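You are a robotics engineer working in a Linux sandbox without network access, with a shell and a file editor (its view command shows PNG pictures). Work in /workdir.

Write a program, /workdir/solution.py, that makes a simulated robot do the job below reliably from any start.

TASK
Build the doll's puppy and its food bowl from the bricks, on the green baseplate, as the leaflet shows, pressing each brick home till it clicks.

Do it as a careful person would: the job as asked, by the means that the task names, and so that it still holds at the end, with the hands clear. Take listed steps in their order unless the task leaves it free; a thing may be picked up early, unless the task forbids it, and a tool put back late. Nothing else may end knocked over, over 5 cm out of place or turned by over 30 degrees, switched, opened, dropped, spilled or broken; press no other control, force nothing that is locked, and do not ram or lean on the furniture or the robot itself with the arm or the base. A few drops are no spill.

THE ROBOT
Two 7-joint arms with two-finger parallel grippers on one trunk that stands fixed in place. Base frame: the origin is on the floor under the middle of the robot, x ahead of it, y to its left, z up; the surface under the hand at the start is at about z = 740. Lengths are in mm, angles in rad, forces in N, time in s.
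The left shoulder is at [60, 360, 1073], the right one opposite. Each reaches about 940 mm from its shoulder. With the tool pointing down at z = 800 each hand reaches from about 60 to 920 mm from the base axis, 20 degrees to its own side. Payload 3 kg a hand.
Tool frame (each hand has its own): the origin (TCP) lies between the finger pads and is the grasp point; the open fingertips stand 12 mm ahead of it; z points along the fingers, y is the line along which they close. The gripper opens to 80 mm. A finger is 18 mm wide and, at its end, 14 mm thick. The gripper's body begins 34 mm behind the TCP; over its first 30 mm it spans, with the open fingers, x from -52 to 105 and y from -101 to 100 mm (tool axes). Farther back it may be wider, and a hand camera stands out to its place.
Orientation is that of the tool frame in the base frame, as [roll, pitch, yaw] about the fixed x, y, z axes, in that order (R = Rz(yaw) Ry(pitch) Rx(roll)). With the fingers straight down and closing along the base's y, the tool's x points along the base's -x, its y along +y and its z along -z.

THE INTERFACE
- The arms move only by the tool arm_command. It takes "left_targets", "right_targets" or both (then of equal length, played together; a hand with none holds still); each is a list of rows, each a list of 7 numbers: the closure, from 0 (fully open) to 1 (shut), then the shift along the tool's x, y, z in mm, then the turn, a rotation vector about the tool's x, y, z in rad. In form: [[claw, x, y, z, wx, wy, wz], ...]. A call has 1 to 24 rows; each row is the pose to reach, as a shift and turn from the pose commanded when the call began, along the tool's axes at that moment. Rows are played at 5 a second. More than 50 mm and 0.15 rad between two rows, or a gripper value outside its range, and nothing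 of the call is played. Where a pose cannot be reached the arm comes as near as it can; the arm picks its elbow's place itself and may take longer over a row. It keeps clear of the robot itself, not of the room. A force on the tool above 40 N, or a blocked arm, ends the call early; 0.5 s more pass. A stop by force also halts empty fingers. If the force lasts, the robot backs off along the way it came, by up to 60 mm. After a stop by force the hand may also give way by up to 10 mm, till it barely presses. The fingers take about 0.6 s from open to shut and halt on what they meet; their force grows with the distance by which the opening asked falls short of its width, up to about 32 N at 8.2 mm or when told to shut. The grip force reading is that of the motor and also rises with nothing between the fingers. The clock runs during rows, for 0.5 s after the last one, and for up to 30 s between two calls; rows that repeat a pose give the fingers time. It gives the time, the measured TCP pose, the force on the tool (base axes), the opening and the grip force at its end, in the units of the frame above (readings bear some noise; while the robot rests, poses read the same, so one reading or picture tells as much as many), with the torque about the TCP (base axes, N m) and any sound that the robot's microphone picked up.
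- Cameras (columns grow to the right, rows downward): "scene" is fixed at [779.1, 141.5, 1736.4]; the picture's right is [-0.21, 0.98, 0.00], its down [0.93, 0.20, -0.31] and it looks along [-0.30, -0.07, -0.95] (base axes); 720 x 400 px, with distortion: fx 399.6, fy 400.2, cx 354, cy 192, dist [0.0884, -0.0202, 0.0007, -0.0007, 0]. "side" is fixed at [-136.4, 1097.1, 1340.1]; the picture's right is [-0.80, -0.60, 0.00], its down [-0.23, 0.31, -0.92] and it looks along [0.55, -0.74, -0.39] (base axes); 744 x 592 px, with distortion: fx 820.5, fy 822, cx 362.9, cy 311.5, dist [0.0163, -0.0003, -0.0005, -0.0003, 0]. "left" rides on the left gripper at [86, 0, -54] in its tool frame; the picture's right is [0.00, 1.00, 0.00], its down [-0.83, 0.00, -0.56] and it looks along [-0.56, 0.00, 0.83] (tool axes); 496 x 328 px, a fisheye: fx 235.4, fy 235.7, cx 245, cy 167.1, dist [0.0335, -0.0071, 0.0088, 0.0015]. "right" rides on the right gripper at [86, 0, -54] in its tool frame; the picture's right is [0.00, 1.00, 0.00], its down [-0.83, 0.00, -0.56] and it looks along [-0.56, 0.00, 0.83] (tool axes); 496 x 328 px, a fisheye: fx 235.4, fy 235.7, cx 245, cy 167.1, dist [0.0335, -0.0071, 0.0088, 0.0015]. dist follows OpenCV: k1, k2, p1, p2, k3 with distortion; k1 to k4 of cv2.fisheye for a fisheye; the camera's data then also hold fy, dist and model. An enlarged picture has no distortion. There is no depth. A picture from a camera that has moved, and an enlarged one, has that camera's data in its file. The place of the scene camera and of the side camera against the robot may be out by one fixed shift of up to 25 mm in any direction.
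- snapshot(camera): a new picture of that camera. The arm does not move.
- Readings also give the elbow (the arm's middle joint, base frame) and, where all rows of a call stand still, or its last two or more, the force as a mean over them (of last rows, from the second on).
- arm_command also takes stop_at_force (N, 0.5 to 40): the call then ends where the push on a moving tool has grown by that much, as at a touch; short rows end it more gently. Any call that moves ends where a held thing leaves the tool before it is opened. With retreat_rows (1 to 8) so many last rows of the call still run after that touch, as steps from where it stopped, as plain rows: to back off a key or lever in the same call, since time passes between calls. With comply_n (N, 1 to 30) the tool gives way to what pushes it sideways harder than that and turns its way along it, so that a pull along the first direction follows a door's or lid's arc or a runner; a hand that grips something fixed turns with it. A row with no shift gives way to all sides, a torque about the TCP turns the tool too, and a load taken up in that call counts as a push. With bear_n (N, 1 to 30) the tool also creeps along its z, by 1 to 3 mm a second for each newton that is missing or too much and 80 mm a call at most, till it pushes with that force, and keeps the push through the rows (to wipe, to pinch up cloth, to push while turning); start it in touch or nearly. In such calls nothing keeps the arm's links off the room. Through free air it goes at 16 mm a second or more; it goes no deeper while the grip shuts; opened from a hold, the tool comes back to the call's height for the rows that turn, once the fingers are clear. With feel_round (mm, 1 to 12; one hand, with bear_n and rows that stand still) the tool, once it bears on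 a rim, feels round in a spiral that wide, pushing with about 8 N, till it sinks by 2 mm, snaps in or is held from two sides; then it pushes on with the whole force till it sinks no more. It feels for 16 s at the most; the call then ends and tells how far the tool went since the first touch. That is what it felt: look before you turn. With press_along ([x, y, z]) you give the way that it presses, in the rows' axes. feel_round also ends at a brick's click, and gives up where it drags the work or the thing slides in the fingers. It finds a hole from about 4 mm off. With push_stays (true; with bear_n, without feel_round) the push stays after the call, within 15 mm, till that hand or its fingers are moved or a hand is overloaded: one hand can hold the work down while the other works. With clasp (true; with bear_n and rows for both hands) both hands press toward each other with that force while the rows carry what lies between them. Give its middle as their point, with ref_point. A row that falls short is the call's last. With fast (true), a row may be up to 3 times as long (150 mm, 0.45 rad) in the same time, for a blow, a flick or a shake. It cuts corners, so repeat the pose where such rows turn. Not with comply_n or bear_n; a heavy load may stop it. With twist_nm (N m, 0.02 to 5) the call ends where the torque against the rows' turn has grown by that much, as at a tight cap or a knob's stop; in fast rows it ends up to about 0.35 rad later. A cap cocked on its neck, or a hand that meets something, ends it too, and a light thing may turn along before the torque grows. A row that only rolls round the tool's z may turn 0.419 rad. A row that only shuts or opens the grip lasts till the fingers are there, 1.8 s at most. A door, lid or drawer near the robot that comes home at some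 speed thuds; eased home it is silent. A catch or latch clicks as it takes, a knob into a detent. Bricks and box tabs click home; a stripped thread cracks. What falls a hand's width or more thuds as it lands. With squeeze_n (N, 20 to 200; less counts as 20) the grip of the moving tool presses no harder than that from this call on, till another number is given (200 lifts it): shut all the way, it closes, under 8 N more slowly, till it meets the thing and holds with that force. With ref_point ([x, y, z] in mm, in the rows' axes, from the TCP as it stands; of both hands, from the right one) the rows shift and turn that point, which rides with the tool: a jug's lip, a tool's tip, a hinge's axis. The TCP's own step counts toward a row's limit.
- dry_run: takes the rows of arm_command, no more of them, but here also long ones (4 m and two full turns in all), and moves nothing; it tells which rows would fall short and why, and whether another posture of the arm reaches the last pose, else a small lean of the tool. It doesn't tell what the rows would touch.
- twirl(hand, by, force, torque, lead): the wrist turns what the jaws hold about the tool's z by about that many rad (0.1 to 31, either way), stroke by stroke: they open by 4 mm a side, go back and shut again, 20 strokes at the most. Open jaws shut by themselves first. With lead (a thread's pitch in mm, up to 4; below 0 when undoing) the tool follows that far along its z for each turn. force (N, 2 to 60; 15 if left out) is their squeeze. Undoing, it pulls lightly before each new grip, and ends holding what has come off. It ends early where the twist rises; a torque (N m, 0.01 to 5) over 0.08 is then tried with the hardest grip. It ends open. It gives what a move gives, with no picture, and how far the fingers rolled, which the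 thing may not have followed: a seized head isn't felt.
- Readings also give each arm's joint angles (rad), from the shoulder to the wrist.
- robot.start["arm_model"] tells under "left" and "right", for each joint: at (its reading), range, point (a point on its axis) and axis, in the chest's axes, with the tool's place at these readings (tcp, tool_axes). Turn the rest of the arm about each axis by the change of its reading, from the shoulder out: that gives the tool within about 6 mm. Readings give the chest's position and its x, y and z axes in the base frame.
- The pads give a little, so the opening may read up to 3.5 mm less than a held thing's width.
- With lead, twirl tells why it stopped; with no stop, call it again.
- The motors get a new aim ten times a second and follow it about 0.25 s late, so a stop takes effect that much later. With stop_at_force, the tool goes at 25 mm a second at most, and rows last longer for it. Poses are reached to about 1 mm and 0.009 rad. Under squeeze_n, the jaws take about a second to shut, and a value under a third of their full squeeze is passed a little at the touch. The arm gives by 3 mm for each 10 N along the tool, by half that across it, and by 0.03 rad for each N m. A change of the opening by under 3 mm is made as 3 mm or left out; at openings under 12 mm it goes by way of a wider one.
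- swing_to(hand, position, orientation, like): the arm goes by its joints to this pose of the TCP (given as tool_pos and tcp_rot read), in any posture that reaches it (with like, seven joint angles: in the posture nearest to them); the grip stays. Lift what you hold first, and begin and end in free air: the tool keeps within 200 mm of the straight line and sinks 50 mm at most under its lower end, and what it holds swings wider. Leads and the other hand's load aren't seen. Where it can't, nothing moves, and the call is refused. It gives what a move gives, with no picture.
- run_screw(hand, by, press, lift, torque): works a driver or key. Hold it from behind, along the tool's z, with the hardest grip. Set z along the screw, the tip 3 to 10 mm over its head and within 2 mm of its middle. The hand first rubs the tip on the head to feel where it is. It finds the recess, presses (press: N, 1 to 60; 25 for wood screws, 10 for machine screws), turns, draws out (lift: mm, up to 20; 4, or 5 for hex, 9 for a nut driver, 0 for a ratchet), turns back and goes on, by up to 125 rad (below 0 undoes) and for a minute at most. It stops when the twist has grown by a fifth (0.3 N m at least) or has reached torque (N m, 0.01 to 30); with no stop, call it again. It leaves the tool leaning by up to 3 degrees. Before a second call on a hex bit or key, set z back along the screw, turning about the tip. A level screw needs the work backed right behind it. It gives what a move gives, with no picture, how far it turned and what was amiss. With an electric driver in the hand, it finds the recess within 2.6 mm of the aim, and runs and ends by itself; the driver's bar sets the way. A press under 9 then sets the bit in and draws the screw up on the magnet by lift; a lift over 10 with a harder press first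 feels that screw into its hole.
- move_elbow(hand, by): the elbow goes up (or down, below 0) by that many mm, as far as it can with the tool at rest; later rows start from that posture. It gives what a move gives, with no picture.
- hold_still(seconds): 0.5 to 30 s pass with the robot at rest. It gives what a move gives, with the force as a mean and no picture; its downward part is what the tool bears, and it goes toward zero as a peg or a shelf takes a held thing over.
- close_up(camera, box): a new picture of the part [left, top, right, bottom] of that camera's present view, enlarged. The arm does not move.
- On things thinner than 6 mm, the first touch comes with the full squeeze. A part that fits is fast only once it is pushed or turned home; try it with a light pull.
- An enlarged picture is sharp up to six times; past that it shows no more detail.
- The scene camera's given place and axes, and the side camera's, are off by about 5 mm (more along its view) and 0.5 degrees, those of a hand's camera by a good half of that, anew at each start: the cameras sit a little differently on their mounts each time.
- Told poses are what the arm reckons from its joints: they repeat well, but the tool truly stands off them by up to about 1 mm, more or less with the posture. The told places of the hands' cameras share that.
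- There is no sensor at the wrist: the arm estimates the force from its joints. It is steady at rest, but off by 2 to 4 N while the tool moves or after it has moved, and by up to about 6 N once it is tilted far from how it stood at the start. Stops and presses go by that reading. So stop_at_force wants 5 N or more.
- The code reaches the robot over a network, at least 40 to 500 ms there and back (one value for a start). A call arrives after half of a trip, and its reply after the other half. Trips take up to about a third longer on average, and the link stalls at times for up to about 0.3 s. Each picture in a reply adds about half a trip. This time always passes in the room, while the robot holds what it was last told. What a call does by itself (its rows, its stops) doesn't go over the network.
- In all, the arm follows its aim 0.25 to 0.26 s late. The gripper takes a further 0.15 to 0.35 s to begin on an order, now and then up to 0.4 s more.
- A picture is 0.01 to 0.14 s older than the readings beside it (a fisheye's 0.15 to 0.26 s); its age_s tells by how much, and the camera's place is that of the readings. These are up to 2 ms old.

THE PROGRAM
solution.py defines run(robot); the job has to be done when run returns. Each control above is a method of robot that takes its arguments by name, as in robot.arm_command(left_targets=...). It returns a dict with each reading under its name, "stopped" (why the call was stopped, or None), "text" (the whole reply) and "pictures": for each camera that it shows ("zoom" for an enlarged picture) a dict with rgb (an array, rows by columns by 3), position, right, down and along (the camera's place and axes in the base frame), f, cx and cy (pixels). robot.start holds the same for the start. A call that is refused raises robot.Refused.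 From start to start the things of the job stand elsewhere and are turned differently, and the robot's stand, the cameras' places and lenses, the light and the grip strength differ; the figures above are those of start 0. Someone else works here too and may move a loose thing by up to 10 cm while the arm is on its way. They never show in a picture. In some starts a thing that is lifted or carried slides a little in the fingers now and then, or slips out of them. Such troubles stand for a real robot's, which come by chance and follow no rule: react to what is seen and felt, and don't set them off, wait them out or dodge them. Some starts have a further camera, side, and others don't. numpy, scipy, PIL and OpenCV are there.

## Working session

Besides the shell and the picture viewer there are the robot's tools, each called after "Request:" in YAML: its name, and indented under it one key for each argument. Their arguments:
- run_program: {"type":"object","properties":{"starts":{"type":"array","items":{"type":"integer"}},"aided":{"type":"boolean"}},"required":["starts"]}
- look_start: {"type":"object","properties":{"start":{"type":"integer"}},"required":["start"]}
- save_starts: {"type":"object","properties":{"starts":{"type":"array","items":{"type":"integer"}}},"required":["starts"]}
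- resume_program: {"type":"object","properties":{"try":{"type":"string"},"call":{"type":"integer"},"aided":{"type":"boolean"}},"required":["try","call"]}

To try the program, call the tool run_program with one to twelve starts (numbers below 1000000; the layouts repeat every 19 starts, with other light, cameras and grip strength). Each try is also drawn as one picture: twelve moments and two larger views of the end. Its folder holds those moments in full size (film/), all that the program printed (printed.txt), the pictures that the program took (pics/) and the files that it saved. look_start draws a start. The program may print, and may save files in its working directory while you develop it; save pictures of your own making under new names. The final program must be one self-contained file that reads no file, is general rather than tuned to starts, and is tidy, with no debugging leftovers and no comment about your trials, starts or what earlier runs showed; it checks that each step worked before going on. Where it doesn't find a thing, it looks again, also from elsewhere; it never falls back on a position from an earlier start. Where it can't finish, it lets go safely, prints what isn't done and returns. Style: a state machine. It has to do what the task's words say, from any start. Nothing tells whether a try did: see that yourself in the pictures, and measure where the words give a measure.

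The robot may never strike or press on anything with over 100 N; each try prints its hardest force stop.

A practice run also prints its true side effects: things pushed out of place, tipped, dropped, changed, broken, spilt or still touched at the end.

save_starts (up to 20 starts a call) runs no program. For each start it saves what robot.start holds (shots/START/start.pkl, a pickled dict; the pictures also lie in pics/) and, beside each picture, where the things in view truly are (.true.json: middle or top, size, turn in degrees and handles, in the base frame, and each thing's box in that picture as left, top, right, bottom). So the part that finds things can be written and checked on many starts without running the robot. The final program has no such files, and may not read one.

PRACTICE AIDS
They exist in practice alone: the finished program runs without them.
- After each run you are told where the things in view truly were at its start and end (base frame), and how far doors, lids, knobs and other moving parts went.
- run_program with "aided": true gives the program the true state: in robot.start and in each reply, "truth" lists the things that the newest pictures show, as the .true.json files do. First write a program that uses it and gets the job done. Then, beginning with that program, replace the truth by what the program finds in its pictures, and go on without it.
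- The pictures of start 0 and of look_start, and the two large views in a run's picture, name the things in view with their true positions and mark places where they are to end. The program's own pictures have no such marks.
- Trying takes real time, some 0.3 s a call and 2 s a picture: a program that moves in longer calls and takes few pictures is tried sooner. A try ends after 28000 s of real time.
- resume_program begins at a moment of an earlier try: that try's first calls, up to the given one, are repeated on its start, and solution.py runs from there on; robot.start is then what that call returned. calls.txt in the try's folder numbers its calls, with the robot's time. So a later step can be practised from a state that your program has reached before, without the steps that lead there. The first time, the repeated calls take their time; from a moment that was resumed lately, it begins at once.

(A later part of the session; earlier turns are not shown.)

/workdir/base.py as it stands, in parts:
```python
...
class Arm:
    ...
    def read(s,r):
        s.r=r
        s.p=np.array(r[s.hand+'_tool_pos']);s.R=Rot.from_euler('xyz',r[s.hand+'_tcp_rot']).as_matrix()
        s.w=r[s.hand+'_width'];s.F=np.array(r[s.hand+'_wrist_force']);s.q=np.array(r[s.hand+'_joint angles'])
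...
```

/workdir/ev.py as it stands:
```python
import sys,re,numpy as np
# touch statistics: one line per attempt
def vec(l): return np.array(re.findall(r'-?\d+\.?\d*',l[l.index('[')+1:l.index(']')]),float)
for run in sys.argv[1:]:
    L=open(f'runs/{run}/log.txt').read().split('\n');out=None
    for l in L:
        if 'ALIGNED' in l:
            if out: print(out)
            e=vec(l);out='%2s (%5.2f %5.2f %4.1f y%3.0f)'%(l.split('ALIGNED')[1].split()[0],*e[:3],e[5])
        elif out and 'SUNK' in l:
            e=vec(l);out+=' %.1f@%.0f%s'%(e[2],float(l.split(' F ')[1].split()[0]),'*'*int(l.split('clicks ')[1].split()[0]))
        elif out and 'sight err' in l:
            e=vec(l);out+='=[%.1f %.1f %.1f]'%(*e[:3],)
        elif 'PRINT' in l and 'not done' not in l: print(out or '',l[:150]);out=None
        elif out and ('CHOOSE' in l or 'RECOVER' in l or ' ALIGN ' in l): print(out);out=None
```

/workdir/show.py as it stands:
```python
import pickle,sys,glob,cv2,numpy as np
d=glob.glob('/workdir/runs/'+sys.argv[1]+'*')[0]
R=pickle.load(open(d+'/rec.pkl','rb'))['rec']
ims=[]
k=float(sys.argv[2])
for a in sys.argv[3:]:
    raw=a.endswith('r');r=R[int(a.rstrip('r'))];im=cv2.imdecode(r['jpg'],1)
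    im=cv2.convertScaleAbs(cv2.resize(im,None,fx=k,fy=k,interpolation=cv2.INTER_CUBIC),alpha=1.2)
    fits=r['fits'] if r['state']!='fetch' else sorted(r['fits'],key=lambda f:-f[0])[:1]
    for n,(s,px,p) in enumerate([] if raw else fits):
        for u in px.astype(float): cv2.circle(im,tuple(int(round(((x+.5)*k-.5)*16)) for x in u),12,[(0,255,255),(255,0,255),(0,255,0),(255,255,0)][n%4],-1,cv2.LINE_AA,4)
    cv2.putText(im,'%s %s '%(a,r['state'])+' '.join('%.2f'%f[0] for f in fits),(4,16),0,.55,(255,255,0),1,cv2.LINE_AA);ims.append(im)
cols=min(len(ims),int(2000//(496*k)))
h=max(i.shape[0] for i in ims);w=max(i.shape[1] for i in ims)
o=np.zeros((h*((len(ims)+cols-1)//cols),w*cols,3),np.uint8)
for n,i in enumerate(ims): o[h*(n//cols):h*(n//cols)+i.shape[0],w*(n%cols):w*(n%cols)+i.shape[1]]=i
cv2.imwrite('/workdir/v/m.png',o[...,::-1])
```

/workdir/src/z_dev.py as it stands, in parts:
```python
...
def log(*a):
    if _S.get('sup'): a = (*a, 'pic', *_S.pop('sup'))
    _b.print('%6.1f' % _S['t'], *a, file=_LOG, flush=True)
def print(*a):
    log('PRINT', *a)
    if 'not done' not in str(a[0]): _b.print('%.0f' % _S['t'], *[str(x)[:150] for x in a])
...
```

```bash
cd /workdir && for s in 2 5 6 7 8 9 10 11 13 14 15; do python3 ev.py 019_start$s | grep -v PRINT | awk -v s=$s '{if ($0 !~ /\*/ || $0 ~ /@2[4-9]|@3[0-9]/) print s": "$0}' | cut -c1-150; done | grep -v "^[0-9]*: *\(6\|7\|18\) .*\*"; grep -n "TAKEN\|SLID\|ALIGNED\|sight err" runs/019_start11/log.txt | grep -B6 -A3 "SLID.*198" | cut -c1-190;  python3 show.py 019_start11 0.8 170 174 175 176; cp v/m.png v/a.png;  python3 show.py 019_start13 0.8 235 236 112 113; python3 -c "
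import cv2,numpy as np
cv2.imwrite('v/m.png',np.vstack([cv2.imread('v/a.png'),cv2.imread('v/m.png')]))"
```

```text
2: 12 (-0.07 -0.25  5.3 y  1) 4.5@3=[-0.2 -0.4 4.8] 4.8@10 4.7@16 4.8@3=[-0.5 -0.4 4.7] 4.8@0=[-0.6 0.2 4.8]
2: 18 (-0.39  0.20  5.5 y  0) 3.5@1=[0.1 0.0 3.5] 3.1@8 2.9@14 2.5@19 -0.4@24 -0.9@30 -0.8@6=[-0.3 0.1 -0.1]
5:  3 ( 0.84 -0.27  5.3 y -3) 4.3@2=[1.1 -0.3 4.2] 4.1@11 4.1@20 4.1@4=[1.1 -0.2 4.1] 5.4@-1=[1.0 -0.6 5.4]
5: 19 (-0.60 -0.26  4.7 y -2) 4.7@3=[-0.7 -0.3 4.6] 4.4@9 4.3@17 4.2@24 3.9@30 4.1@4=[-0.7 -0.4 4.4] 5.2@0=[-1.3 0.5 5.2]
6:  3 ( 0.28  0.25  5.4 y  2) 3.6@1=[0.3 0.3 4.0] 3.9@10 3.7@20 3.8@5=[0.3 0.3 3.8] 5.9@-2=[0.5 0.2 5.9]
6: 14 ( 0.21 -0.48  5.0 y -2) 4.5@3=[0.0 -0.7 4.5] 4.5@5 4.4@8 4.4@10 4.5@3=[0.1 -0.6 4.5] 5.3@-0=[0.1 -0.7 5.3]
6: 15 (-0.08 -0.10  5.8 y  1) 4.8@5=[0.0 0.4 4.8] 4.7@13 4.6@20 4.7@4=[-0.2 0.5 4.7] 5.8@0=[-0.2 0.5 5.7]
6: 16 ( 0.59  0.79  5.3 y -2) 4.0@2=[-0.1 1.0 4.0] 3.9@7 3.8@9 3.8@14 3.9@5=[-0.1 1.0 3.8] 4.9@-1=[-0.2 0.9 4.8]
6: 18 (-0.04 -0.39  5.0 y  2) 4.5@3=[0.1 -0.5 4.4] 4.4@11 4.3@19 4.4@5=[0.0 -0.6 4.3] 5.3@-1=[0.0 -0.4 5.3]
7:  2 (-0.19  0.03  5.6 y  2) 3.5@4=[0.1 0.1 3.5] 3.0@10 0.4@10 0.3@18 0.2@24* 0.2@4*=[-0.1 0.0 0.3]
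7:  5 (-0.50  0.42  4.9 y  3) 4.6@3=[-0.5 0.5 4.6] 4.5@10 4.5@18 4.5@5=[-0.6 0.5 4.6] 4.7@-0=[0.7 -0.1 4.2]
7:  9 ( 0.15  0.34  4.8 y -1) 3.9@2=[0.0 0.3 4.0] 3.9@8 3.8@16 3.1@4=[-0.9 -0.0 2.9] 4.5@-1=[-0.7 -0.0 3.1]
8: 18 (-0.03  0.18  5.3 y  3) 4.7@1=[-0.1 0.2 4.8] 4.7@9 4.7@16 4.7@1=[-0.2 0.1 4.7] 5.6@-2=[-0.0 0.3 5.5]
9: 11 ( 0.65  0.01  5.0 y  0) 4.3@4=[0.5 -0.9 4.2] 3.9@10 3.8@19 3.6@27 3.5@32 3.6@4=[-0.0 -1.0 3.8] 4.9@1=[-0.0 -0.3 4.9]
10:  3 ( 0.03  0.08  5.4 y -1) 4.3@6=[0.3 0.1 4.6] 4.6@6=[0.3 0.1 4.6] 4.6@2=[0.3 0.1 4.7]
10: 15 (-0.31  0.22  5.3 y  4) 5.3@6=[-0.3 0.3 5.0] 5.0@14 4.9@22 5.0@3=[-0.3 0.3 5.0] 5.0@3=[-0.6 0.3 5.0]
10: 19 ( 0.11 -0.11  5.3 y -6) 5.2@2=[0.1 -0.1 5.3] 5.2@10 5.0@19 5.1@3=[-0.0 -0.2 5.1] 5.2@-1=[-0.1 -0.3 5.1]
10: 19 ( 1.00 -0.31  4.9 y -4) 4.8@4=[1.6 -0.7 5.0] 5.0@12 4.9@21 5.0@4=[1.6 -0.8 5.0] 5.0@0=[1.6 -0.8 5.1]
13:  4 ( 0.17  0.30  5.3 y  2) 4.3@4=[-0.7 0.2 4.3] 4.3@11 4.1@20 4.2@5=[-0.8 0.3 4.2] 5.1@0=[0.0 -0.8 5.2]
13:  9 (-0.15  0.19  5.7 y  3) 4.0@2=[0.5 -0.4 3.8] 3.7@10 3.5@18 3.7@2=[0.2 -0.8 3.6] 4.5@-0=[0.1 -0.7 4.5]
13: 18 (-0.12  0.26  4.5 y -3) 4.2@3=[-0.3 0.1 4.3] 4.2@10 4.1@15 3.9@22 2.9@5=[0.5 -0.0 3.1] 4.7@0=[0.4 -0.0 3.6]
14:  2 ( 0.30  0.05  5.9 y -1) 3.3@4=[0.1 -0.2 3.4] 3.3@11 3.2@20 3.3@6=[-0.1 -0.1 3.3] 5.5@1=[0.2 -0.5 5.4]
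14: 12 (-0.66  0.14  4.3 y  1) 4.0@2=[-0.5 0.3 4.2] 4.1@10 4.1@20 4.2@3=[-0.6 0.2 4.2] 5.3@-0=[-0.5 0.3 5.0]
14: 12 (-0.36  0.06  5.9 y  1) 3.9@2=[-0.3 0.1 4.2] 4.0@12 4.0@22 4.2@3=[-0.4 0.1 4.1] 5.2@-1=[-0.3 0.3 5.4]
15:  0 (-0.75  0.20  6.0 y  4) 4.3@4=[-1.1 0.0 4.3] 4.3@12 4.3@20 4.3@6=[-1.2 0.1 4.2] 5.8@2=[-0.4 0.2 5.6]
15:  6 ( 0.11 -0.23  4.7 y -1) 4.5@2=[-0.1 -0.6 4.3] 4.1@10 4.0@19 3.3@24 2.0@30 1.7@3=[0.3 -0.1 2.6] 5.1@-0=[1.6 -0.8 4.7]
15: 10 (-0.25 -0.03  5.4 y -5) 4.5@5=[0.1 -0.3 4.7] 4.7@12 4.4@18 3.7@3=[0.8 -0.1 3.7] 5.6@-0=[1.6 -0.1 4.1]
15: 12 (-0.08 -0.15  5.2 y -4) 4.7@3=[-0.2 -0.2 4.5] 4.7@12 4.7@20 4.8@4=[-0.2 -0.3 4.5] 5.2@2=[-0.1 -0.2 5.4]
15: 12 ( 0.40 -0.29  5.3 y -3) 4.5@3=[0.2 -0.8 4.6] 4.5@12 4.5@19 4.6@6=[0.1 -0.9 4.6] 5.5@0=[0.1 -0.8 5.6]
577: 644.5    TAKEN [ 0.5   0.   -0.52  0.    5.89  0.  ] z 0.62
580: 648.9    sight err [ 0.81 -0.11 28.69  2.09  0.46  0.8 ] held [0.05 0.61 0.51 4.47 0.39 0.41] gap 27.9 seat [ 0.21  0.34  1.09 -2.07 -0.1  -2.47] pic 170:0.56 171:0.78 171:0.75
583: 651.0    sight err [-2.25 -0.42 24.66  2.26  0.11  0.22] held [0.03 0.64 0.49 5.28 0.55 0.48] gap 27.1 seat [ 0.32  0.54  1.1  -1.61 -0.12 -1.83] pic 172:0.75 172:0.75
585: 653.0    sight err [-1.56  0.42 10.03  1.8   0.93  0.12] held [0.07 0.62 0.52 5.46 0.38 0.34] gap 11.4 seat [ 0.39  0.41  0.96 -0.61  0.18 -1.86] pic 173:0.70 173:0.70
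587: 654.6    sight err [-1.19 -0.22  5.46  1.92 -1.26 -0.55] held [0.05 0.63 0.53 7.74 0.24 0.19] gap 6.4 seat [ 0.33  0.66  1.05 -0.52 -0.09 -1.34] pic 174:0.63 174:0.60
590: 657.4    ALIGNED 14 [-0.18 -0.6   5.56  1.92 -1.26 -0.55]
594: 658.7    SLID [ -2.62   0.02   0.34   0.15 198.18  -0.06] w 30.8 pic 175:0.44 175:0.55
595: 658.7    sight err [  -0.89    0.1     3.69    2.13 -197.72   -4.37] held [  0.02   0.47   1.26 204.07   0.15   0.05] gap 4.4 seat [ 0.29  1.91  0.85 -0.65  0.04  2.2 ] pic 175:0.65
606: 665.0    SLID [  -3.49    0.08    5.5     0.08 -287.34   -0.17] w 30.8 pic 176:0.39 176:0.59
607: 665.0    sight err [-8.09  0.06 -5.52  1.62 90.07 -4.77] held [  0.1   -6.71  -4.85 -83.27   0.26   0.19] gap 0.6 seat [ 0.22  1.68  0.89 -0.21 -0.    2.96] pic 176:0.61
```

View /workdir/v/m.png

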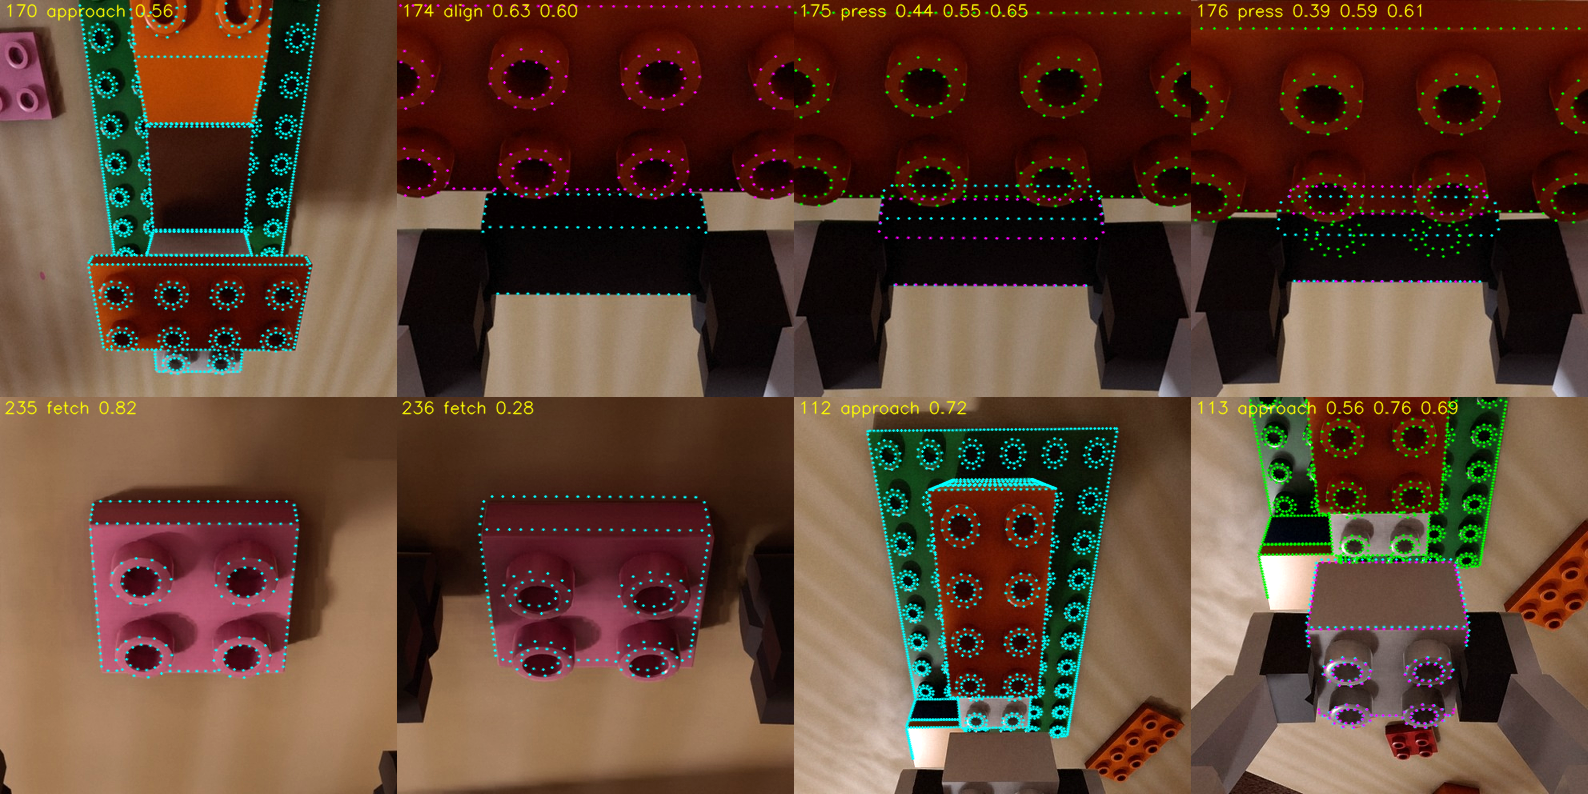

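```bash
cd /workdir && python3 - <<'E'
import glob,re
for f in sorted(glob.glob('runs/01[89]_start*/log.txt')):
    L=open(f).read().split('\n');n=0;seat=None;tot=0;out=[]
    for l in L:
        if 'JOB' in l: seat=l.split('seat ')[1].split()[0]
        if 'heard' in l and 'cmd' in l: n+=l.split('heard')[1].count('click')
        if ' VERIFY' in l:
            if n!=1: out.append((seat,n))
            n=0
    print(f[5:-8],out,end='; ')
E
echo; sed -n '/JOB.*seat 18 /,$p' runs/019_start2/log.txt | grep -A22 "ALIGNED 18" | cut -c1-170; grep -B3 -A9 "ALIGNED 3 " runs/019_start10/log.txt | head -14| cut -c1-150
```

```text
018_start0 []; 018_start1 []; 018_start3 []; 018_start4 []; 019_start10 [('3', 2)]; 019_start11 []; 019_start12 []; 019_start13 []; 019_start14 []; 019_start15 []; 019_start2 [('18', 0), ('19', 2)]; 019_start5 []; 019_start6 []; 019_start7 []; 019_start8 []; 019_start9 []; 
 869.3    ALIGNED 18 [-0.39  0.2   5.53  0.05 -0.64  0.39]
 869.3 PRESS (real 1329 call 704)
 870.5    cmd r 3  [715.2, -6.2, 880.0] F [-0.4, -1.1, 1.0] w 30.7
 870.5    SUNK 2.5 [-0.09  0.    3.53  0.05 -0.64  0.39] clicks 0 F 1.0 gap 3.6 
 870.5    sight err [ 0.12  0.02  3.47 -0.02 -0.97  0.83] held [-0.54 -0.    1.05  3.73  1.3   3.46] gap 3.4 seat [ 0.97 -1.39  0.86  2.16  3.86 -3.1 ] pic 256:0.81 256:0
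 872.2    cmd r 4  [715.4, -6.2, 879.6] F [-2.0, -2.1, 7.7] w 30.7
 872.2    SUNK 4.0 [-0.08  0.02  3.07 -0.02 -0.97  0.83] clicks 0 F 7.7 gap 3.1 
 873.6    cmd r 4  [715.4, -6.5, 879.4] F [-1.0, -3.5, 13.9] w 30.7
 873.6    SUNK 4.0 [-0.12  0.31  2.85 -1.19  2.03  1.03] clicks 0 F 13.9 gap 2.9 
 875.0    cmd r 4  [715.6, -6.4, 879.0] F [-2.4, -4.0, 18.8] w 30.7
 875.0    SUNK 4.0 [-0.32  0.18  2.45 -3.16  2.03  1.38] clicks 0 F 18.8 gap 2.6 
 876.5    cmd r 4  [715.5, -6.3, 876.2] F [-3.0, 0.3, 23.6] w 30.7
 876.5    SUNK 4.0 [-0.3   0.04 -0.4  -5.13  8.03 -0.26] clicks 0 F 23.6 gap -0.2 
 877.9    cmd r 4  [715.6, -6.3, 875.7] F [-2.4, 0.8, 30.3] w 30.7
 877.9    SUNK 4.0 [-0.5   0.06 -0.95 -5.11 15.04  1.75] clicks 0 F 30.3 gap -0.7 
 880.3    cmd r 9  [716.0, -6.1, 875.8] F [0.7, 0.1, 5.9] w 30.7
 880.3    SUNK -14.5 [-0.8  -0.12 -0.8  -2.18  8.03 -0.79] clicks 0 F 5.9 gap -0.4 
 880.3    sight err [-0.3   0.06 -0.13 -0.58 -9.75 -0.45] held [-0.63  0.01  1.5   0.85 22.2   3.36] gap 0.0 seat [ 1.38 -1.19  0.64  0.85  6.98 -3.53] pic 257:0.82 257:0
 880.3 VERIFY (real 1354 call 713)
 882.1    cmd r 1  [715.1, -6.3, 874.0] F [0.1, -0.6, 1.0] w 38.6
 883.5    cmd r 4  [714.9, -6.3, 907.5] F [1.1, -0.3, -0.5] w 38.6
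 883.5 CHOOSE (real 1357 call 716) pic 258:0.69 258:0.83
 883.5    JOB left pink 2x2 plate [885.4 312.4 755.4 | 22.2] seat None spot [556.5 6.1 740.0 | -0.0] cost 135 grip 53 w 32 open 47 slack 5
 187.7    sight err [ 0.19 -0.06  9.99 -5.53 -2.81  7.26] held [-0.05  0.11  1.54 -0.08  2.13  0.28] gap 9.8 seat [ 0.08 -0.15  0.85 -0.    5.3  -1.14
 188.8    cmd r 2 {'stop_at_force': 8} [520.1, -80.4, 789.0] F [0.4, 0.1, 1.5] w 30.8
 188.8    sight err [ 0.03  0.08  5.37  1.38  3.61 -1.41] held [-0.04  0.13  1.53 -0.    1.08  0.32] gap 5.3 seat [ 0.19 -0.29  1.06 -0.21  4.69  0.6 
 188.8    ALIGNED 3 [ 0.03  0.08  5.37  1.38  3.61 -1.41]
 188.8 PRESS (real 386 call 186)
 190.1    cmd r 3  [520.5, -80.4, 787.9] F [-1.1, -0.6, 5.7] w 30.8 heard: pop
 190.1    SUNK 2.4 [ 0.46  0.14  4.27 -0.8   1.61 -2.41] clicks 0 F 5.7 gap 4.0 POP
 190.1    sight err [ 0.28  0.12  4.63 -0.38 -0.89 -1.71] held [-0.04  0.13  1.53  0.37  1.96 -0.08] gap 4.4 seat [ 0.   -0.31  0.71  0.59  3.07 -0.5 
 191.3    cmd r 2  [520.5, -80.4, 787.9] F [-0.9, -0.6, 5.5] w 30.8
 191.3    SUNK 0.0 [ 0.28  0.12  4.63 -0.38 -0.89 -1.71] clicks 0 F 5.5 gap 4.4 POP
 191.3    sight err [ 0.28  0.13  4.62  0.14  0.15 -1.31] held [-0.03  0.11  1.53  0.13  1.13  0.23] gap 4.4 seat [ 0.01 -0.31  0.71  0.87  3.27 -0.6 
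 192.6    cmd r 3  [520.5, -80.4, 787.9] F [-0.5, 0.4, 1.8] w 30.8
 192.6    SUNK -2.4 [ 0.25  0.16  4.62  2.33  2.15 -1.3 ] clicks 0 F 1.8 gap 4.4 POP
--
```

```bash
cd /workdir; ls; wc -l src/*.py; cat build.sh
```

```text
__pycache__
b1.py
b2.py
b3.py
base.py
build.sh
d1.py
d10.py
d11.py
d12.py
d2.py
d3.py
d4.py
d5.py
d6.py
d7.py
d8.py
d9.py
dv.py
e1.py
e2.py
e3.py
e4.py
e5.py
ev.py
l1.py
l2.py
mkres.py
mont.py
pics
raw.py
runs
shots
show.py
solution.py
src
src_018
start0
v
x0.py
x1.py
x2.py
x3.py
  272 src/a_model.py
  202 src/b_vision.py
  242 src/c_finding.py
  184 src/d_arm.py
  267 src/e_planning.py
  355 src/f_builder.py
  101 src/z_dev.py
 1623 total
#!/bin/bash
# build.sh final | build.sh [experiment.py]
cd /workdir
if [ "$1" = final ]; then cat src/[a-y]_*.py > solution.py
else cat src/[a-y]_*.py > solution.py; sed "/^#EXPERIMENT/r ${1:-/dev/null}" src/z_dev.py >> solution.py; fi
python3 -m py_compile solution.py && wc -l solution.py
```

```bash
cd /workdir; cat src/a_model.py src/b_vision.py
```

```text
"""Builds the doll's puppy and its food bowl from bricks on the green baseplate.

The hand cameras find the pieces by colour and by fitting the edges of their
known shapes.  Every piece is picked, lined up with its seat in one picture that
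shows both, pressed until it clicks and then looked at again.  Lengths are in mm,
angles in rad, and a pose is a 4 x 4 matrix in the robot's base frame.
"""
from collections import Counter
from dataclasses import dataclass
from enum import Enum, auto
from itertools import islice, product

import cv2
import numpy as np
from scipy.spatial import cKDTree
from scipy.spatial.transform import Rotation

# ---------------------------------------------------------------- geometry

QUARTER = np.pi / 2
FINGERS_DOWN = np.diag([-1.0, 1.0, -1.0, 1.0])


def shift(x=0.0, y=0.0, z=0.0):
    pose = np.eye(4)
    pose[:3, 3] = x, y, z
    return pose


def turn(x=0.0, y=0.0, z=0.0):
    pose = np.eye(4)
    pose[:3, :3] = cv2.Rodrigues(np.array([x, y, z], float))[0]
    return pose


def level(x, y, z, yaw):
    return shift(x, y, z) @ turn(z=yaw)


def inverse(pose):
    back = np.eye(4)
    back[:3, :3] = pose[:3, :3].T
    back[:3, 3] = -pose[:3, :3].T @ pose[:3, 3]
    return back


def apply(pose, points):
    return np.asarray(points, float) @ pose[:3, :3].T + pose[:3, 3]


def offset(start, end):
    """Shift and rotation vector from one pose to another, in the first one's axes."""
    step = inverse(start) @ end
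    return np.r_[step[:3, 3], Rotation.from_matrix(step[:3, :3]).as_rotvec()]


def moved(pose, step):
    return pose @ shift(*step[:3]) @ turn(*step[3:])


def raised(pose, height):
    return shift(z=height) @ pose


def heading(pose):
    """The turn about the vertical of a piece, or of a tool that points down."""
    return np.arctan2(-pose[0, 1], pose[1, 1])


def levelled(pose, z):
    return level(*pose[:2, 3], z, heading(pose))


def wrap(angle, period=2 * np.pi):
    return (angle + period / 2) % period - period / 2


def apart(a, b):
    """Horizontal distance between two poses."""
    return float(np.hypot(*(a[:2, 3] - b[:2, 3])))


def block(x, y, z):
    """The bounding planes (normal, distance) of a box with the given ranges."""
    return np.array([[-1, 0, 0, -x[0]], [1, 0, 0, x[1]], [0, -1, 0, -y[0]],
                     [0, 1, 0, y[1]], [0, 0, -1, -z[0]], [0, 0, 1, z[1]]], float)


@dataclass
class Edges:
    """Edge samples of a rigid body, in its own frame."""
    points: np.ndarray
    directions: np.ndarray
    on_stud: np.ndarray

    @classmethod
    def along(cls, lines, spacing):
        points, directions = [], []
        for a, b in np.asarray(lines, float):
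            length = np.linalg.norm(b - a)
            count = max(2, int(length / spacing))
            points.append(a + np.outer((np.arange(count) + 0.7) / (count + 0.4), b - a))
            directions.append(np.tile((b - a) / length, (count, 1)))
        return cls(np.vstack(points), np.vstack(directions), np.zeros(sum(map(len, points)), bool))

    @classmethod
    def round_studs(cls, centres, z):
        angle = np.arange(12) * np.pi / 6 + 0.13
        ring = np.c_[np.cos(angle), np.sin(angle), 0 * angle]
        points = np.reshape([ring * radius + [x, y, z] for x, y in centres
                             for radius in (STUD_RADIUS, BORE_RADIUS)], (-1, 3))
        directions = np.tile(ring[:, [1, 0, 2]] * [-1, 1, 0], (2 * len(centres), 1))
        return cls(points, directions, np.ones(len(points), bool))

    @classmethod
    def joined(cls, parts):
        return cls(*(np.concatenate([getattr(part, name) for part in parts])
                     for name in ("points", "directions", "on_stud")))

    def __len__(self):
        return len(self.points)

    def __getitem__(self, pick):
        return Edges(self.points[pick], self.directions[pick], self.on_stud[pick])

    def placed(self, pose):
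        return Edges(apply(pose, self.points), self.directions @ pose[:3, :3].T, self.on_stud)


# ---------------------------------------------------------------- the bricks and the leaflet's plan

PITCH, BRICK, PLATE = 16.0, 19.2, 6.4
STUD_HEIGHT, STUD_RADIUS, BORE_RADIUS = 4.3, 4.62, 2.88
PLAY, BEVEL, SLOPE_LIP = 0.1, 0.17, 3.2
TABLE = 740.0


class Shape:
    """A piece's body, studs and edges; the origin is the middle of its underside."""

    def __init__(self, long, wide, height, form="studded"):
        self.half = np.array([long, wide]) * PITCH / 2 - PLAY
        self.height, self.area = height, long * wide * PITCH ** 2
        self.period = 2 * np.pi if form == "sloped" else QUARTER if long == wide else np.pi
        (a, b), low, high = self.half - BEVEL, BEVEL, height - BEVEL
        grid = (np.array(list(product(range(long), range(wide)))) - [(long - 1) / 2, (wide - 1) / 2]) * PITCH
        count = wide * {"studded": long, "sloped": 1, "smooth": 0}[form]
        self.studs = grid[:count]
        self.top = height + (STUD_HEIGHT if count else 0.0)
        self.planes = block((-a, a), (-b, b), (low, high))
        profile = [(-a, low), (a, low), (a, high), (-a, high)]
        if form == "sloped":
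            profile[2:3] = [(a, SLOPE_LIP), (0, high)]
            normal = np.array([high - SLOPE_LIP, 0, a]) / np.hypot(high - SLOPE_LIP, a)
            self.planes = np.vstack([self.planes, np.r_[normal, normal[2] * high]])
        lines = [((x, -b, z), (x, b, z)) for x, z in profile]
        lines += [((x, y, z), (x2, y, z2)) for y in (-b, b)
                  for (x, z), (x2, z2) in zip(profile, profile[1:] + profile[:1])]
        rims = Edges.round_studs(self.studs, self.top)
        self.edges = Edges.joined([Edges.along(lines, 1.5), rims])
        self.absent_studs = Edges.round_studs(grid[count:], height + STUD_HEIGHT)
        self.hull = np.vstack([np.reshape(lines, (-1, 3)), rims.points])
        self.surface = np.vstack([Edges.along(lines, 4.0).points, np.reshape(lines, (-1, 3)),
                                  rims.points[::3], [(0, 0, height)]])


@dataclass(frozen=True, eq=False)
class Kind:
    name: str
    colour: str
    shape: Shape


SQUARE_BRICK, SQUARE_PLATE = Shape(2, 2, BRICK), Shape(2, 2, PLATE)
SQUARE_TILE = Shape(2, 2, PLATE, "smooth")
BASEPLATE = Kind("green baseplate", "green", Shape(10, 6, PLATE))
WHITE_2X2 = Kind("white 2x2 brick", "white", SQUARE_BRICK)
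WHITE_2X3 = Kind("white 2x3 brick", "white", Shape(3, 2, BRICK))
WHITE_2X6 = Kind("white 2x6 plate", "white", Shape(6, 2, PLATE))
ORANGE_2X2 = Kind("orange 2x2 brick", "orange", SQUARE_BRICK)
ORANGE_2X4 = Kind("orange 2x4 brick", "orange", Shape(4, 2, BRICK))
ORANGE_PLATE = Kind("orange 2x4 plate", "orange", Shape(4, 2, PLATE))
ORANGE_SLOPE = Kind("orange sloped brick", "orange", Shape(2, 2, BRICK, "sloped"))
BLUE_2X2 = Kind("blue 2x2 brick", "blue", SQUARE_BRICK)
YELLOW_TILE = Kind("yellow 2x2 tile", "yellow", SQUARE_TILE)
BROWN_TILE = Kind("brown 2x2 tile", "brown", SQUARE_TILE)
BROWN_1X2 = Kind("brown 1x2 brick", "brown", Shape(2, 1, BRICK))
BLACK_TILE = Kind("black 1x2 tile", "black", Shape(2, 1, PLATE, "smooth"))
RED_PLATE = Kind("red 2x2 plate", "red", SQUARE_PLATE)
PINK_PLATE = Kind("pink 2x2 plate", "pink", SQUARE_PLATE)


@dataclass(frozen=True, eq=False)
class Seat:
    """Where a piece belongs on the baseplate; its height is counted in plates."""
    step: int
    kind: Kind
    x: float
    y: float
    plates: int
    crosswise: bool = False
    overhanging: bool = False

    @property
    def pose(self):
        return level(self.x, self.y, self.plates * PLATE, QUARTER * self.crosswise)


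# The puppy looks along the baseplate's +x, with the bowl at its right.
PLAN = [
    Seat(2, WHITE_2X2, -48, 0, 1), Seat(2, WHITE_2X2, 16, 0, 1),
    Seat(3, ORANGE_2X2, -48, 0, 4), Seat(3, ORANGE_2X2, 16, 0, 4),
    Seat(4, BLUE_2X2, 64, -32, 1), Seat(4, YELLOW_TILE, 64, -32, 4),
    Seat(5, WHITE_2X6, -16, 0, 7),
    Seat(6, ORANGE_2X4, -32, 0, 8), Seat(6, WHITE_2X2, 16, 0, 8),
    Seat(7, BROWN_TILE, -16, 0, 11), Seat(7, RED_PLATE, 16, 0, 11),
    Seat(7, ORANGE_SLOPE, -48, 0, 11),
    Seat(8, WHITE_2X3, 24, 0, 12),
    Seat(9, ORANGE_PLATE, 16, 0, 15, crosswise=True),
    Seat(9, BLACK_TILE, 40, 0, 15, crosswise=True, overhanging=True),
    Seat(10, ORANGE_2X2, 16, 0, 16),
    Seat(10, BROWN_1X2, 16, 24, 16, overhanging=True),
    Seat(10, BROWN_1X2, 16, -24, 16, overhanging=True),
    Seat(11, ORANGE_PLATE, 16, 0, 19, crosswise=True), Seat(11, PINK_PLATE, 16, 0, 20),
]
KINDS = list(dict.fromkeys(seat.kind for seat in PLAN))


@dataclass(eq=False)
class Piece:
    kind: Kind
    pose: np.ndarray
    score: float = 1.0

    @property
    def body(self):
        return self.kind.shape, self.pose

    def like_poses(self):
        """All poses in which the piece looks the same."""
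        return [self.pose @ turn(z=angle) for angle in np.arange(0, 6, self.kind.shape.period)]

    def pose_like(self, other):
        return min(self.like_poses(), key=lambda pose: abs(wrap(heading(pose) - heading(other))))


# ---------------------------------------------------------------- the gripper, in its tool frame

TIP = 12.0
WIDEST = 80.0
# Boxes, each given by its x, y and z ranges; a finger's y counts from its pad.
FINGER = [((-9.4, 9.4), (0, 14.5), (-7, TIP)), ((-10, 10), (8, 21), (-13, -4)),
          ((-10.5, 10.5), (12, 26.5), (-35, -13))]
PALM = ((-22, 22), (-101, 101), (-66, -34))
HOUSING = [((-30, 30), (-101, 101), (-112, -66)), ((-55, 0), (-15, 15), (-112, -45)),
           ((0, 106), (-18, 18), (-112, -50)), ((-48, 48), (-92, 48), (-170, -110)),
           ((-75, 75), (-75, 75), (-260, -150))]


def finger_blocks(opening):
    near = [(x, (opening / 2 + y[0], opening / 2 + y[1]), z) for x, y, z in FINGER]
    return near + [(x, (-y[1], -y[0]), z) for x, y, z in near]


def pad_edges(opening):
    """The edges of the black finger pads that a hand's camera sees."""
    lines = np.array([[(8.6, 9.5, 9.0), (9.6, 9.0, -6.7)], [(8.6, 3.0, 9.0), (8.6, 12.0, 9.0)],
                      [(9.6, 3.0, -6.7), (9.6, 9.0, -6.7)], [(-7.5, 2.0, -6.7), (-7.5, 7.9, -6.7)],
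                      [(9.6, 7.9, -6.7), (-7.5, 7.9, -6.7)]]) + [0, opening / 2, 0]
    return Edges.along([*lines, *(lines * [1, -1, 1])], 0.6)


# ---------------------------------------------------------------- fitting edges in pictures

BINS = 12


class View:
    """A picture without distortion, with its camera's pose (x right, y down, z ahead)."""

    def __init__(self, rgb, pose, focal, centre):
        self.rgb, self.pose, self.focal, self.centre = rgb, pose, focal, np.asarray(centre, float)
        self.eye = pose[:3, 3]
        self.matrix = np.array([[focal, 0, centre[0]], [0, focal, centre[1]], [0, 0, 1.0]])
        self._slopes, self._votes = {}, {}

    def project(self, points):
        local = apply(inverse(self.pose), points)
        return self.centre + self.focal * local[..., :2] / np.maximum(local[..., 2:], 1.0)

    def on_plane(self, pixels, z):
        pixels = np.asarray(pixels, float)
        rays = np.concatenate([(pixels - self.centre) / self.focal, np.ones_like(pixels[..., :1])], -1)
        rays = rays @ self.pose[:3, :3].T
        return self.eye + rays * (z - self.eye[2]) / rays[..., 2:]

    def contains(self, pixels, margin=3):
        size = np.array(self.rgb.shape[1::-1])
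        return np.all((pixels >= margin) & (pixels < size - margin), axis=-1)

    def crop(self, rows, columns):
        return View(self.rgb[rows, columns], self.pose, self.focal,
                    self.centre - [columns.start, rows.start])

    def scale(self, point):
        """Pixels per mm at a point."""
        return self.focal / ((point - self.eye) @ self.pose[:3, 2])

    def slopes(self, blur):
        """The colour gradients and the strength that sets an edge apart from the grain."""
        if blur not in self._slopes:
            tone = np.log(cv2.GaussianBlur(self.rgb.astype(np.float32), (0, 0), blur) + 24.0)
            across = cv2.Sobel(tone, cv2.CV_32F, 1, 0, scale=blur / 8)
            down = cv2.Sobel(tone, cv2.CV_32F, 0, 1, scale=blur / 8)
            grain = np.median(np.sqrt((across[::3, ::3] ** 2 + down[::3, ::3] ** 2).sum(-1)))
            self._slopes[blur] = across, down, 0.012 + 1.5 * float(grain)
        return self._slopes[blur]

    def votes(self, blur):
        """For each edge direction, how much each pixel looks like such an edge (0 to 1)."""
        if blur not in self._votes:
            across, down, grain = self.slopes(blur)
            xx, xy, yy = ((a * b).sum(-1) for a, b in ((across, across), (across, down), (down, down)))
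            maps = []
            for angle in np.arange(BINS) * np.pi / BINS:
                c, s = np.float32(np.cos(angle)), np.float32(np.sin(angle))
                normal = np.maximum(c * c * xx + 2 * c * s * xy + s * s * yy, 0)
                maps.append(normal / (normal + 4 * np.maximum(xx + yy - normal, 0) + grain ** 2))
            self._votes[blur] = np.stack(maps)
        return self._votes[blur]


def shaded_by_solid(planes, eye, points):
    """Which points a convex solid hides from the eye."""
    start = planes[:, :3] @ eye - planes[:, 3] + 0.08
    rate = (points - eye) @ planes[:, :3].T
    cross = -start / np.where(np.abs(rate) < 1e-9, 1e-9, rate)
    enter = np.where(rate < 0, cross, 0).max(1)
    leave = np.where(rate >= 0, cross, 1).min(1)
    return enter < np.minimum(leave, 1)


def shaded_by_piece(shape, pose, eye, points):
    back = inverse(pose)
    eye, points = apply(back, eye), apply(back, points)
    hidden = shaded_by_solid(shape.planes, eye, points)
    if len(shape.studs) and eye[2] > shape.top:
        low, high = shape.studs.min(0), shape.studs.max(0)
        for z in np.linspace(shape.height, shape.top, 3):
            below = points[:, 2] < min(z + 0.01, shape.top - 0.1)
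            part = (z - eye[2]) / np.minimum(points[:, 2:] - eye[2], -1e-6)
            at = eye[:2] + part * (points[:, :2] - eye[:2])
            stud = np.clip(low + np.round((at - low) / PITCH) * PITCH, low, high)
            hidden |= below & (np.linalg.norm(at - stud, axis=1) < STUD_RADIUS + 0.3)
    return hidden


def in_picture(view, edges, pose):
    """The edges' pixels, their unit normals, and the pixels' derivatives by the body's six motions."""
    to_camera = inverse(view.pose) @ pose
    local = apply(to_camera, edges.points)
    depth = np.maximum(local[:, 2], 1.0)
    flat = local[:, :2] / depth[:, None]
    axes = to_camera[:3, :3]
    by_shift = (axes[:2] - flat[:, :, None] * axes[2]) * (view.focal / depth)[:, None, None]
    by_turn = np.cross(edges.points[:, None, :], by_shift)
    along = np.einsum("nij,nj->ni", by_shift, edges.directions)
    normals = along[:, ::-1] * [1, -1] / (np.linalg.norm(along, axis=1, keepdims=True) + 1e-9)
    return view.centre + view.focal * flat, normals, np.concatenate([by_shift, by_turn], 2)


def visible_edges(view, parts, pose, others=(), gripper=None):
    """The edges that a view shows of a body made of parts: (shape, pose in the body).

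    Other pieces (shape, pose) and the gripper (pose, opening) may hide some of them.
    """
    edges = Edges.joined([shape.edges.placed(at) for shape, at in parts])
    edges = edges[view.contains(view.project(apply(pose, edges.points)))]
    for shape, at in [(shape, pose @ at) for shape, at in parts] + list(others):
        edges = edges[~shaded_by_piece(shape, at, view.eye, apply(pose, edges.points))]
    if gripper is not None:
        back = inverse(gripper[0])
        for ranges in finger_blocks(gripper[1]) + [PALM]:
            planes = block(*ranges) + [0, 0, 0, 0.5]
            edges = edges[~shaded_by_solid(planes, apply(back, view.eye),
                                           apply(back @ pose, edges.points))]
    return edges


def edge_votes(view, pixels, normals, blur):
    """The picture's support for edges at the given pixels; any leading axes are kept."""
    votes = view.votes(blur)
    bins = np.round(np.arctan2(normals[:, 1], normals[:, 0]) * BINS / np.pi).astype(int) % BINS
    column = np.clip(np.rint(pixels[..., 0]).astype(np.int32), 0, votes.shape[2] - 1)
    row = np.clip(np.rint(pixels[..., 1]).astype(np.int32), 0, votes.shape[1] - 1)
    return votes[bins, row, column]


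def blur_for(pixels):
    return min((1.0, 1.5, 2.2, 3.2, 4.5), key=lambda blur: abs(blur - pixels))


def search_pose(view, edges, pose, reach, spacing=0.7, most=260):
    """The best supported pose on a grid; reach gives the range of each of the six motions."""
    edges = edges[np.unique(np.linspace(0, len(edges) - 1, most).astype(int))]
    scale = view.scale(apply(pose, edges.points.mean(0)))
    lever = np.sqrt((edges.points ** 2).sum(1).mean())
    steps = np.r_[[spacing] * 3, [1.3 * spacing / lever] * 3]
    axes = [np.arange(-np.ceil(r / s), np.ceil(r / s) + 1) * s for r, s in zip(reach, steps)]
    shifts = np.stack(np.meshgrid(*axes[:3]), -1).reshape(-1, 3)
    best, best_score = pose, -np.inf
    for angles in np.stack(np.meshgrid(*axes[3:]), -1).reshape(-1, 3):
        turned = pose @ turn(*angles)
        _, normals, _ = in_picture(view, edges, turned)
        points = apply(turned, edges.points) + (shifts @ pose[:3, :3].T)[:, None]
        score = edge_votes(view, view.project(points), normals, blur_for(0.45 * spacing * scale)).mean(1)
        if score.max() > best_score:
            best, best_score = pose @ shift(*shifts[score.argmax()]) @ turn(*angles), score.max()
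    return best


def nearest_edges(view, pixels, normals, window, blur):
    """How far along its normal each sample lies from the picture's edge, and that edge's weight."""
    across, down, grain = view.slopes(blur)
    reach = np.linspace(-window, window, 2 * int(np.ceil(window / 0.6)) + 1)
    at = (pixels[:, None] + reach[:, None] * normals[:, None]).astype(np.float32)
    gx, gy = (cv2.remap(image, at[..., 0], at[..., 1], cv2.INTER_LINEAR) for image in (across, down))
    nx, ny = normals[:, 0, None, None], normals[:, 1, None, None]
    strength = ((gx * nx + gy * ny) ** 2).sum(-1)
    quality = strength / (strength + 4 * ((gx * ny - gy * nx) ** 2).sum(-1) + grain ** 2)
    strength = np.sqrt(strength)
    peak = (strength[:, 1:-1] >= strength[:, :-2]) & (strength[:, 1:-1] > strength[:, 2:])
    merit = peak * (quality * strength ** 0.3 * np.exp(-(reach / window) ** 2))[:, 1:-1]
    rows, index = np.arange(len(pixels)), merit.argmax(1) + 1
    before, top, after = (strength[rows, index + k] for k in (-1, 0, 1))
    between = np.clip(0.5 * (after - before) / (2 * top - before - after + 1e-9), -0.5, 0.5)
    return reach[index] + between * (reach[1] - reach[0]), quality[rows, index] * peak.any(1)


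def refine_pose(sightings, pose, prior, spread, window=1.0):
    """Least-squares pose from (view, edges) pairs, held to a prior pose by the given spread."""
    stiffness = np.diag(1.0 / np.square(spread))
    for width in window * np.array([1.0, 1.0, 0.7, 0.7, 0.5, 0.5]):
        matrix, pull = stiffness.copy(), stiffness @ offset(pose, prior)
        for view, edges in (sighting for sighting in sightings if len(sighting[1])):
            scale = view.scale(apply(pose, edges.points.mean(0)))
            pixels, normals, motion = in_picture(view, edges, pose)
            reach = max(width * scale, 1.8)
            error, weight = nearest_edges(view, pixels, normals, reach, blur_for(0.15 * scale))
            rows = np.einsum("ni,nij->nj", normals, motion)
            weight = weight / (1 + (error / (0.4 * reach)) ** 2) / (0.6 * scale) ** 2
            matrix += rows.T @ (rows * weight[:, None])
            pull += rows.T @ (error * weight)
        pose = moved(pose, np.linalg.solve(matrix, pull))
    return pose


def support(view, edges, pose):
    """How well the picture bears out the edges at this pose, from 0 to 1."""
    if len(edges) < 8:
        return 0.0
    scale = view.scale(apply(pose, edges.points.mean(0)))
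    pixels, normals, _ = in_picture(view, edges, pose)
    near = max(0.3 * scale, 1.1)
    error, weight = nearest_edges(view, pixels, normals, 2 * near, blur_for(0.15 * scale))
    return float(np.mean(weight * np.exp(-0.5 * (error / near) ** 2)))


def balanced_support(view, edges, pose):
    """Support in which studs and outer edges count alike, as studs also match one row off."""
    groups = [group for group in (edges[edges.on_stud], edges[~edges.on_stud]) if len(group) >= 8]
    return float(np.prod([support(view, group, pose) for group in groups]) ** (1 / len(groups))) if groups else 0.0
```

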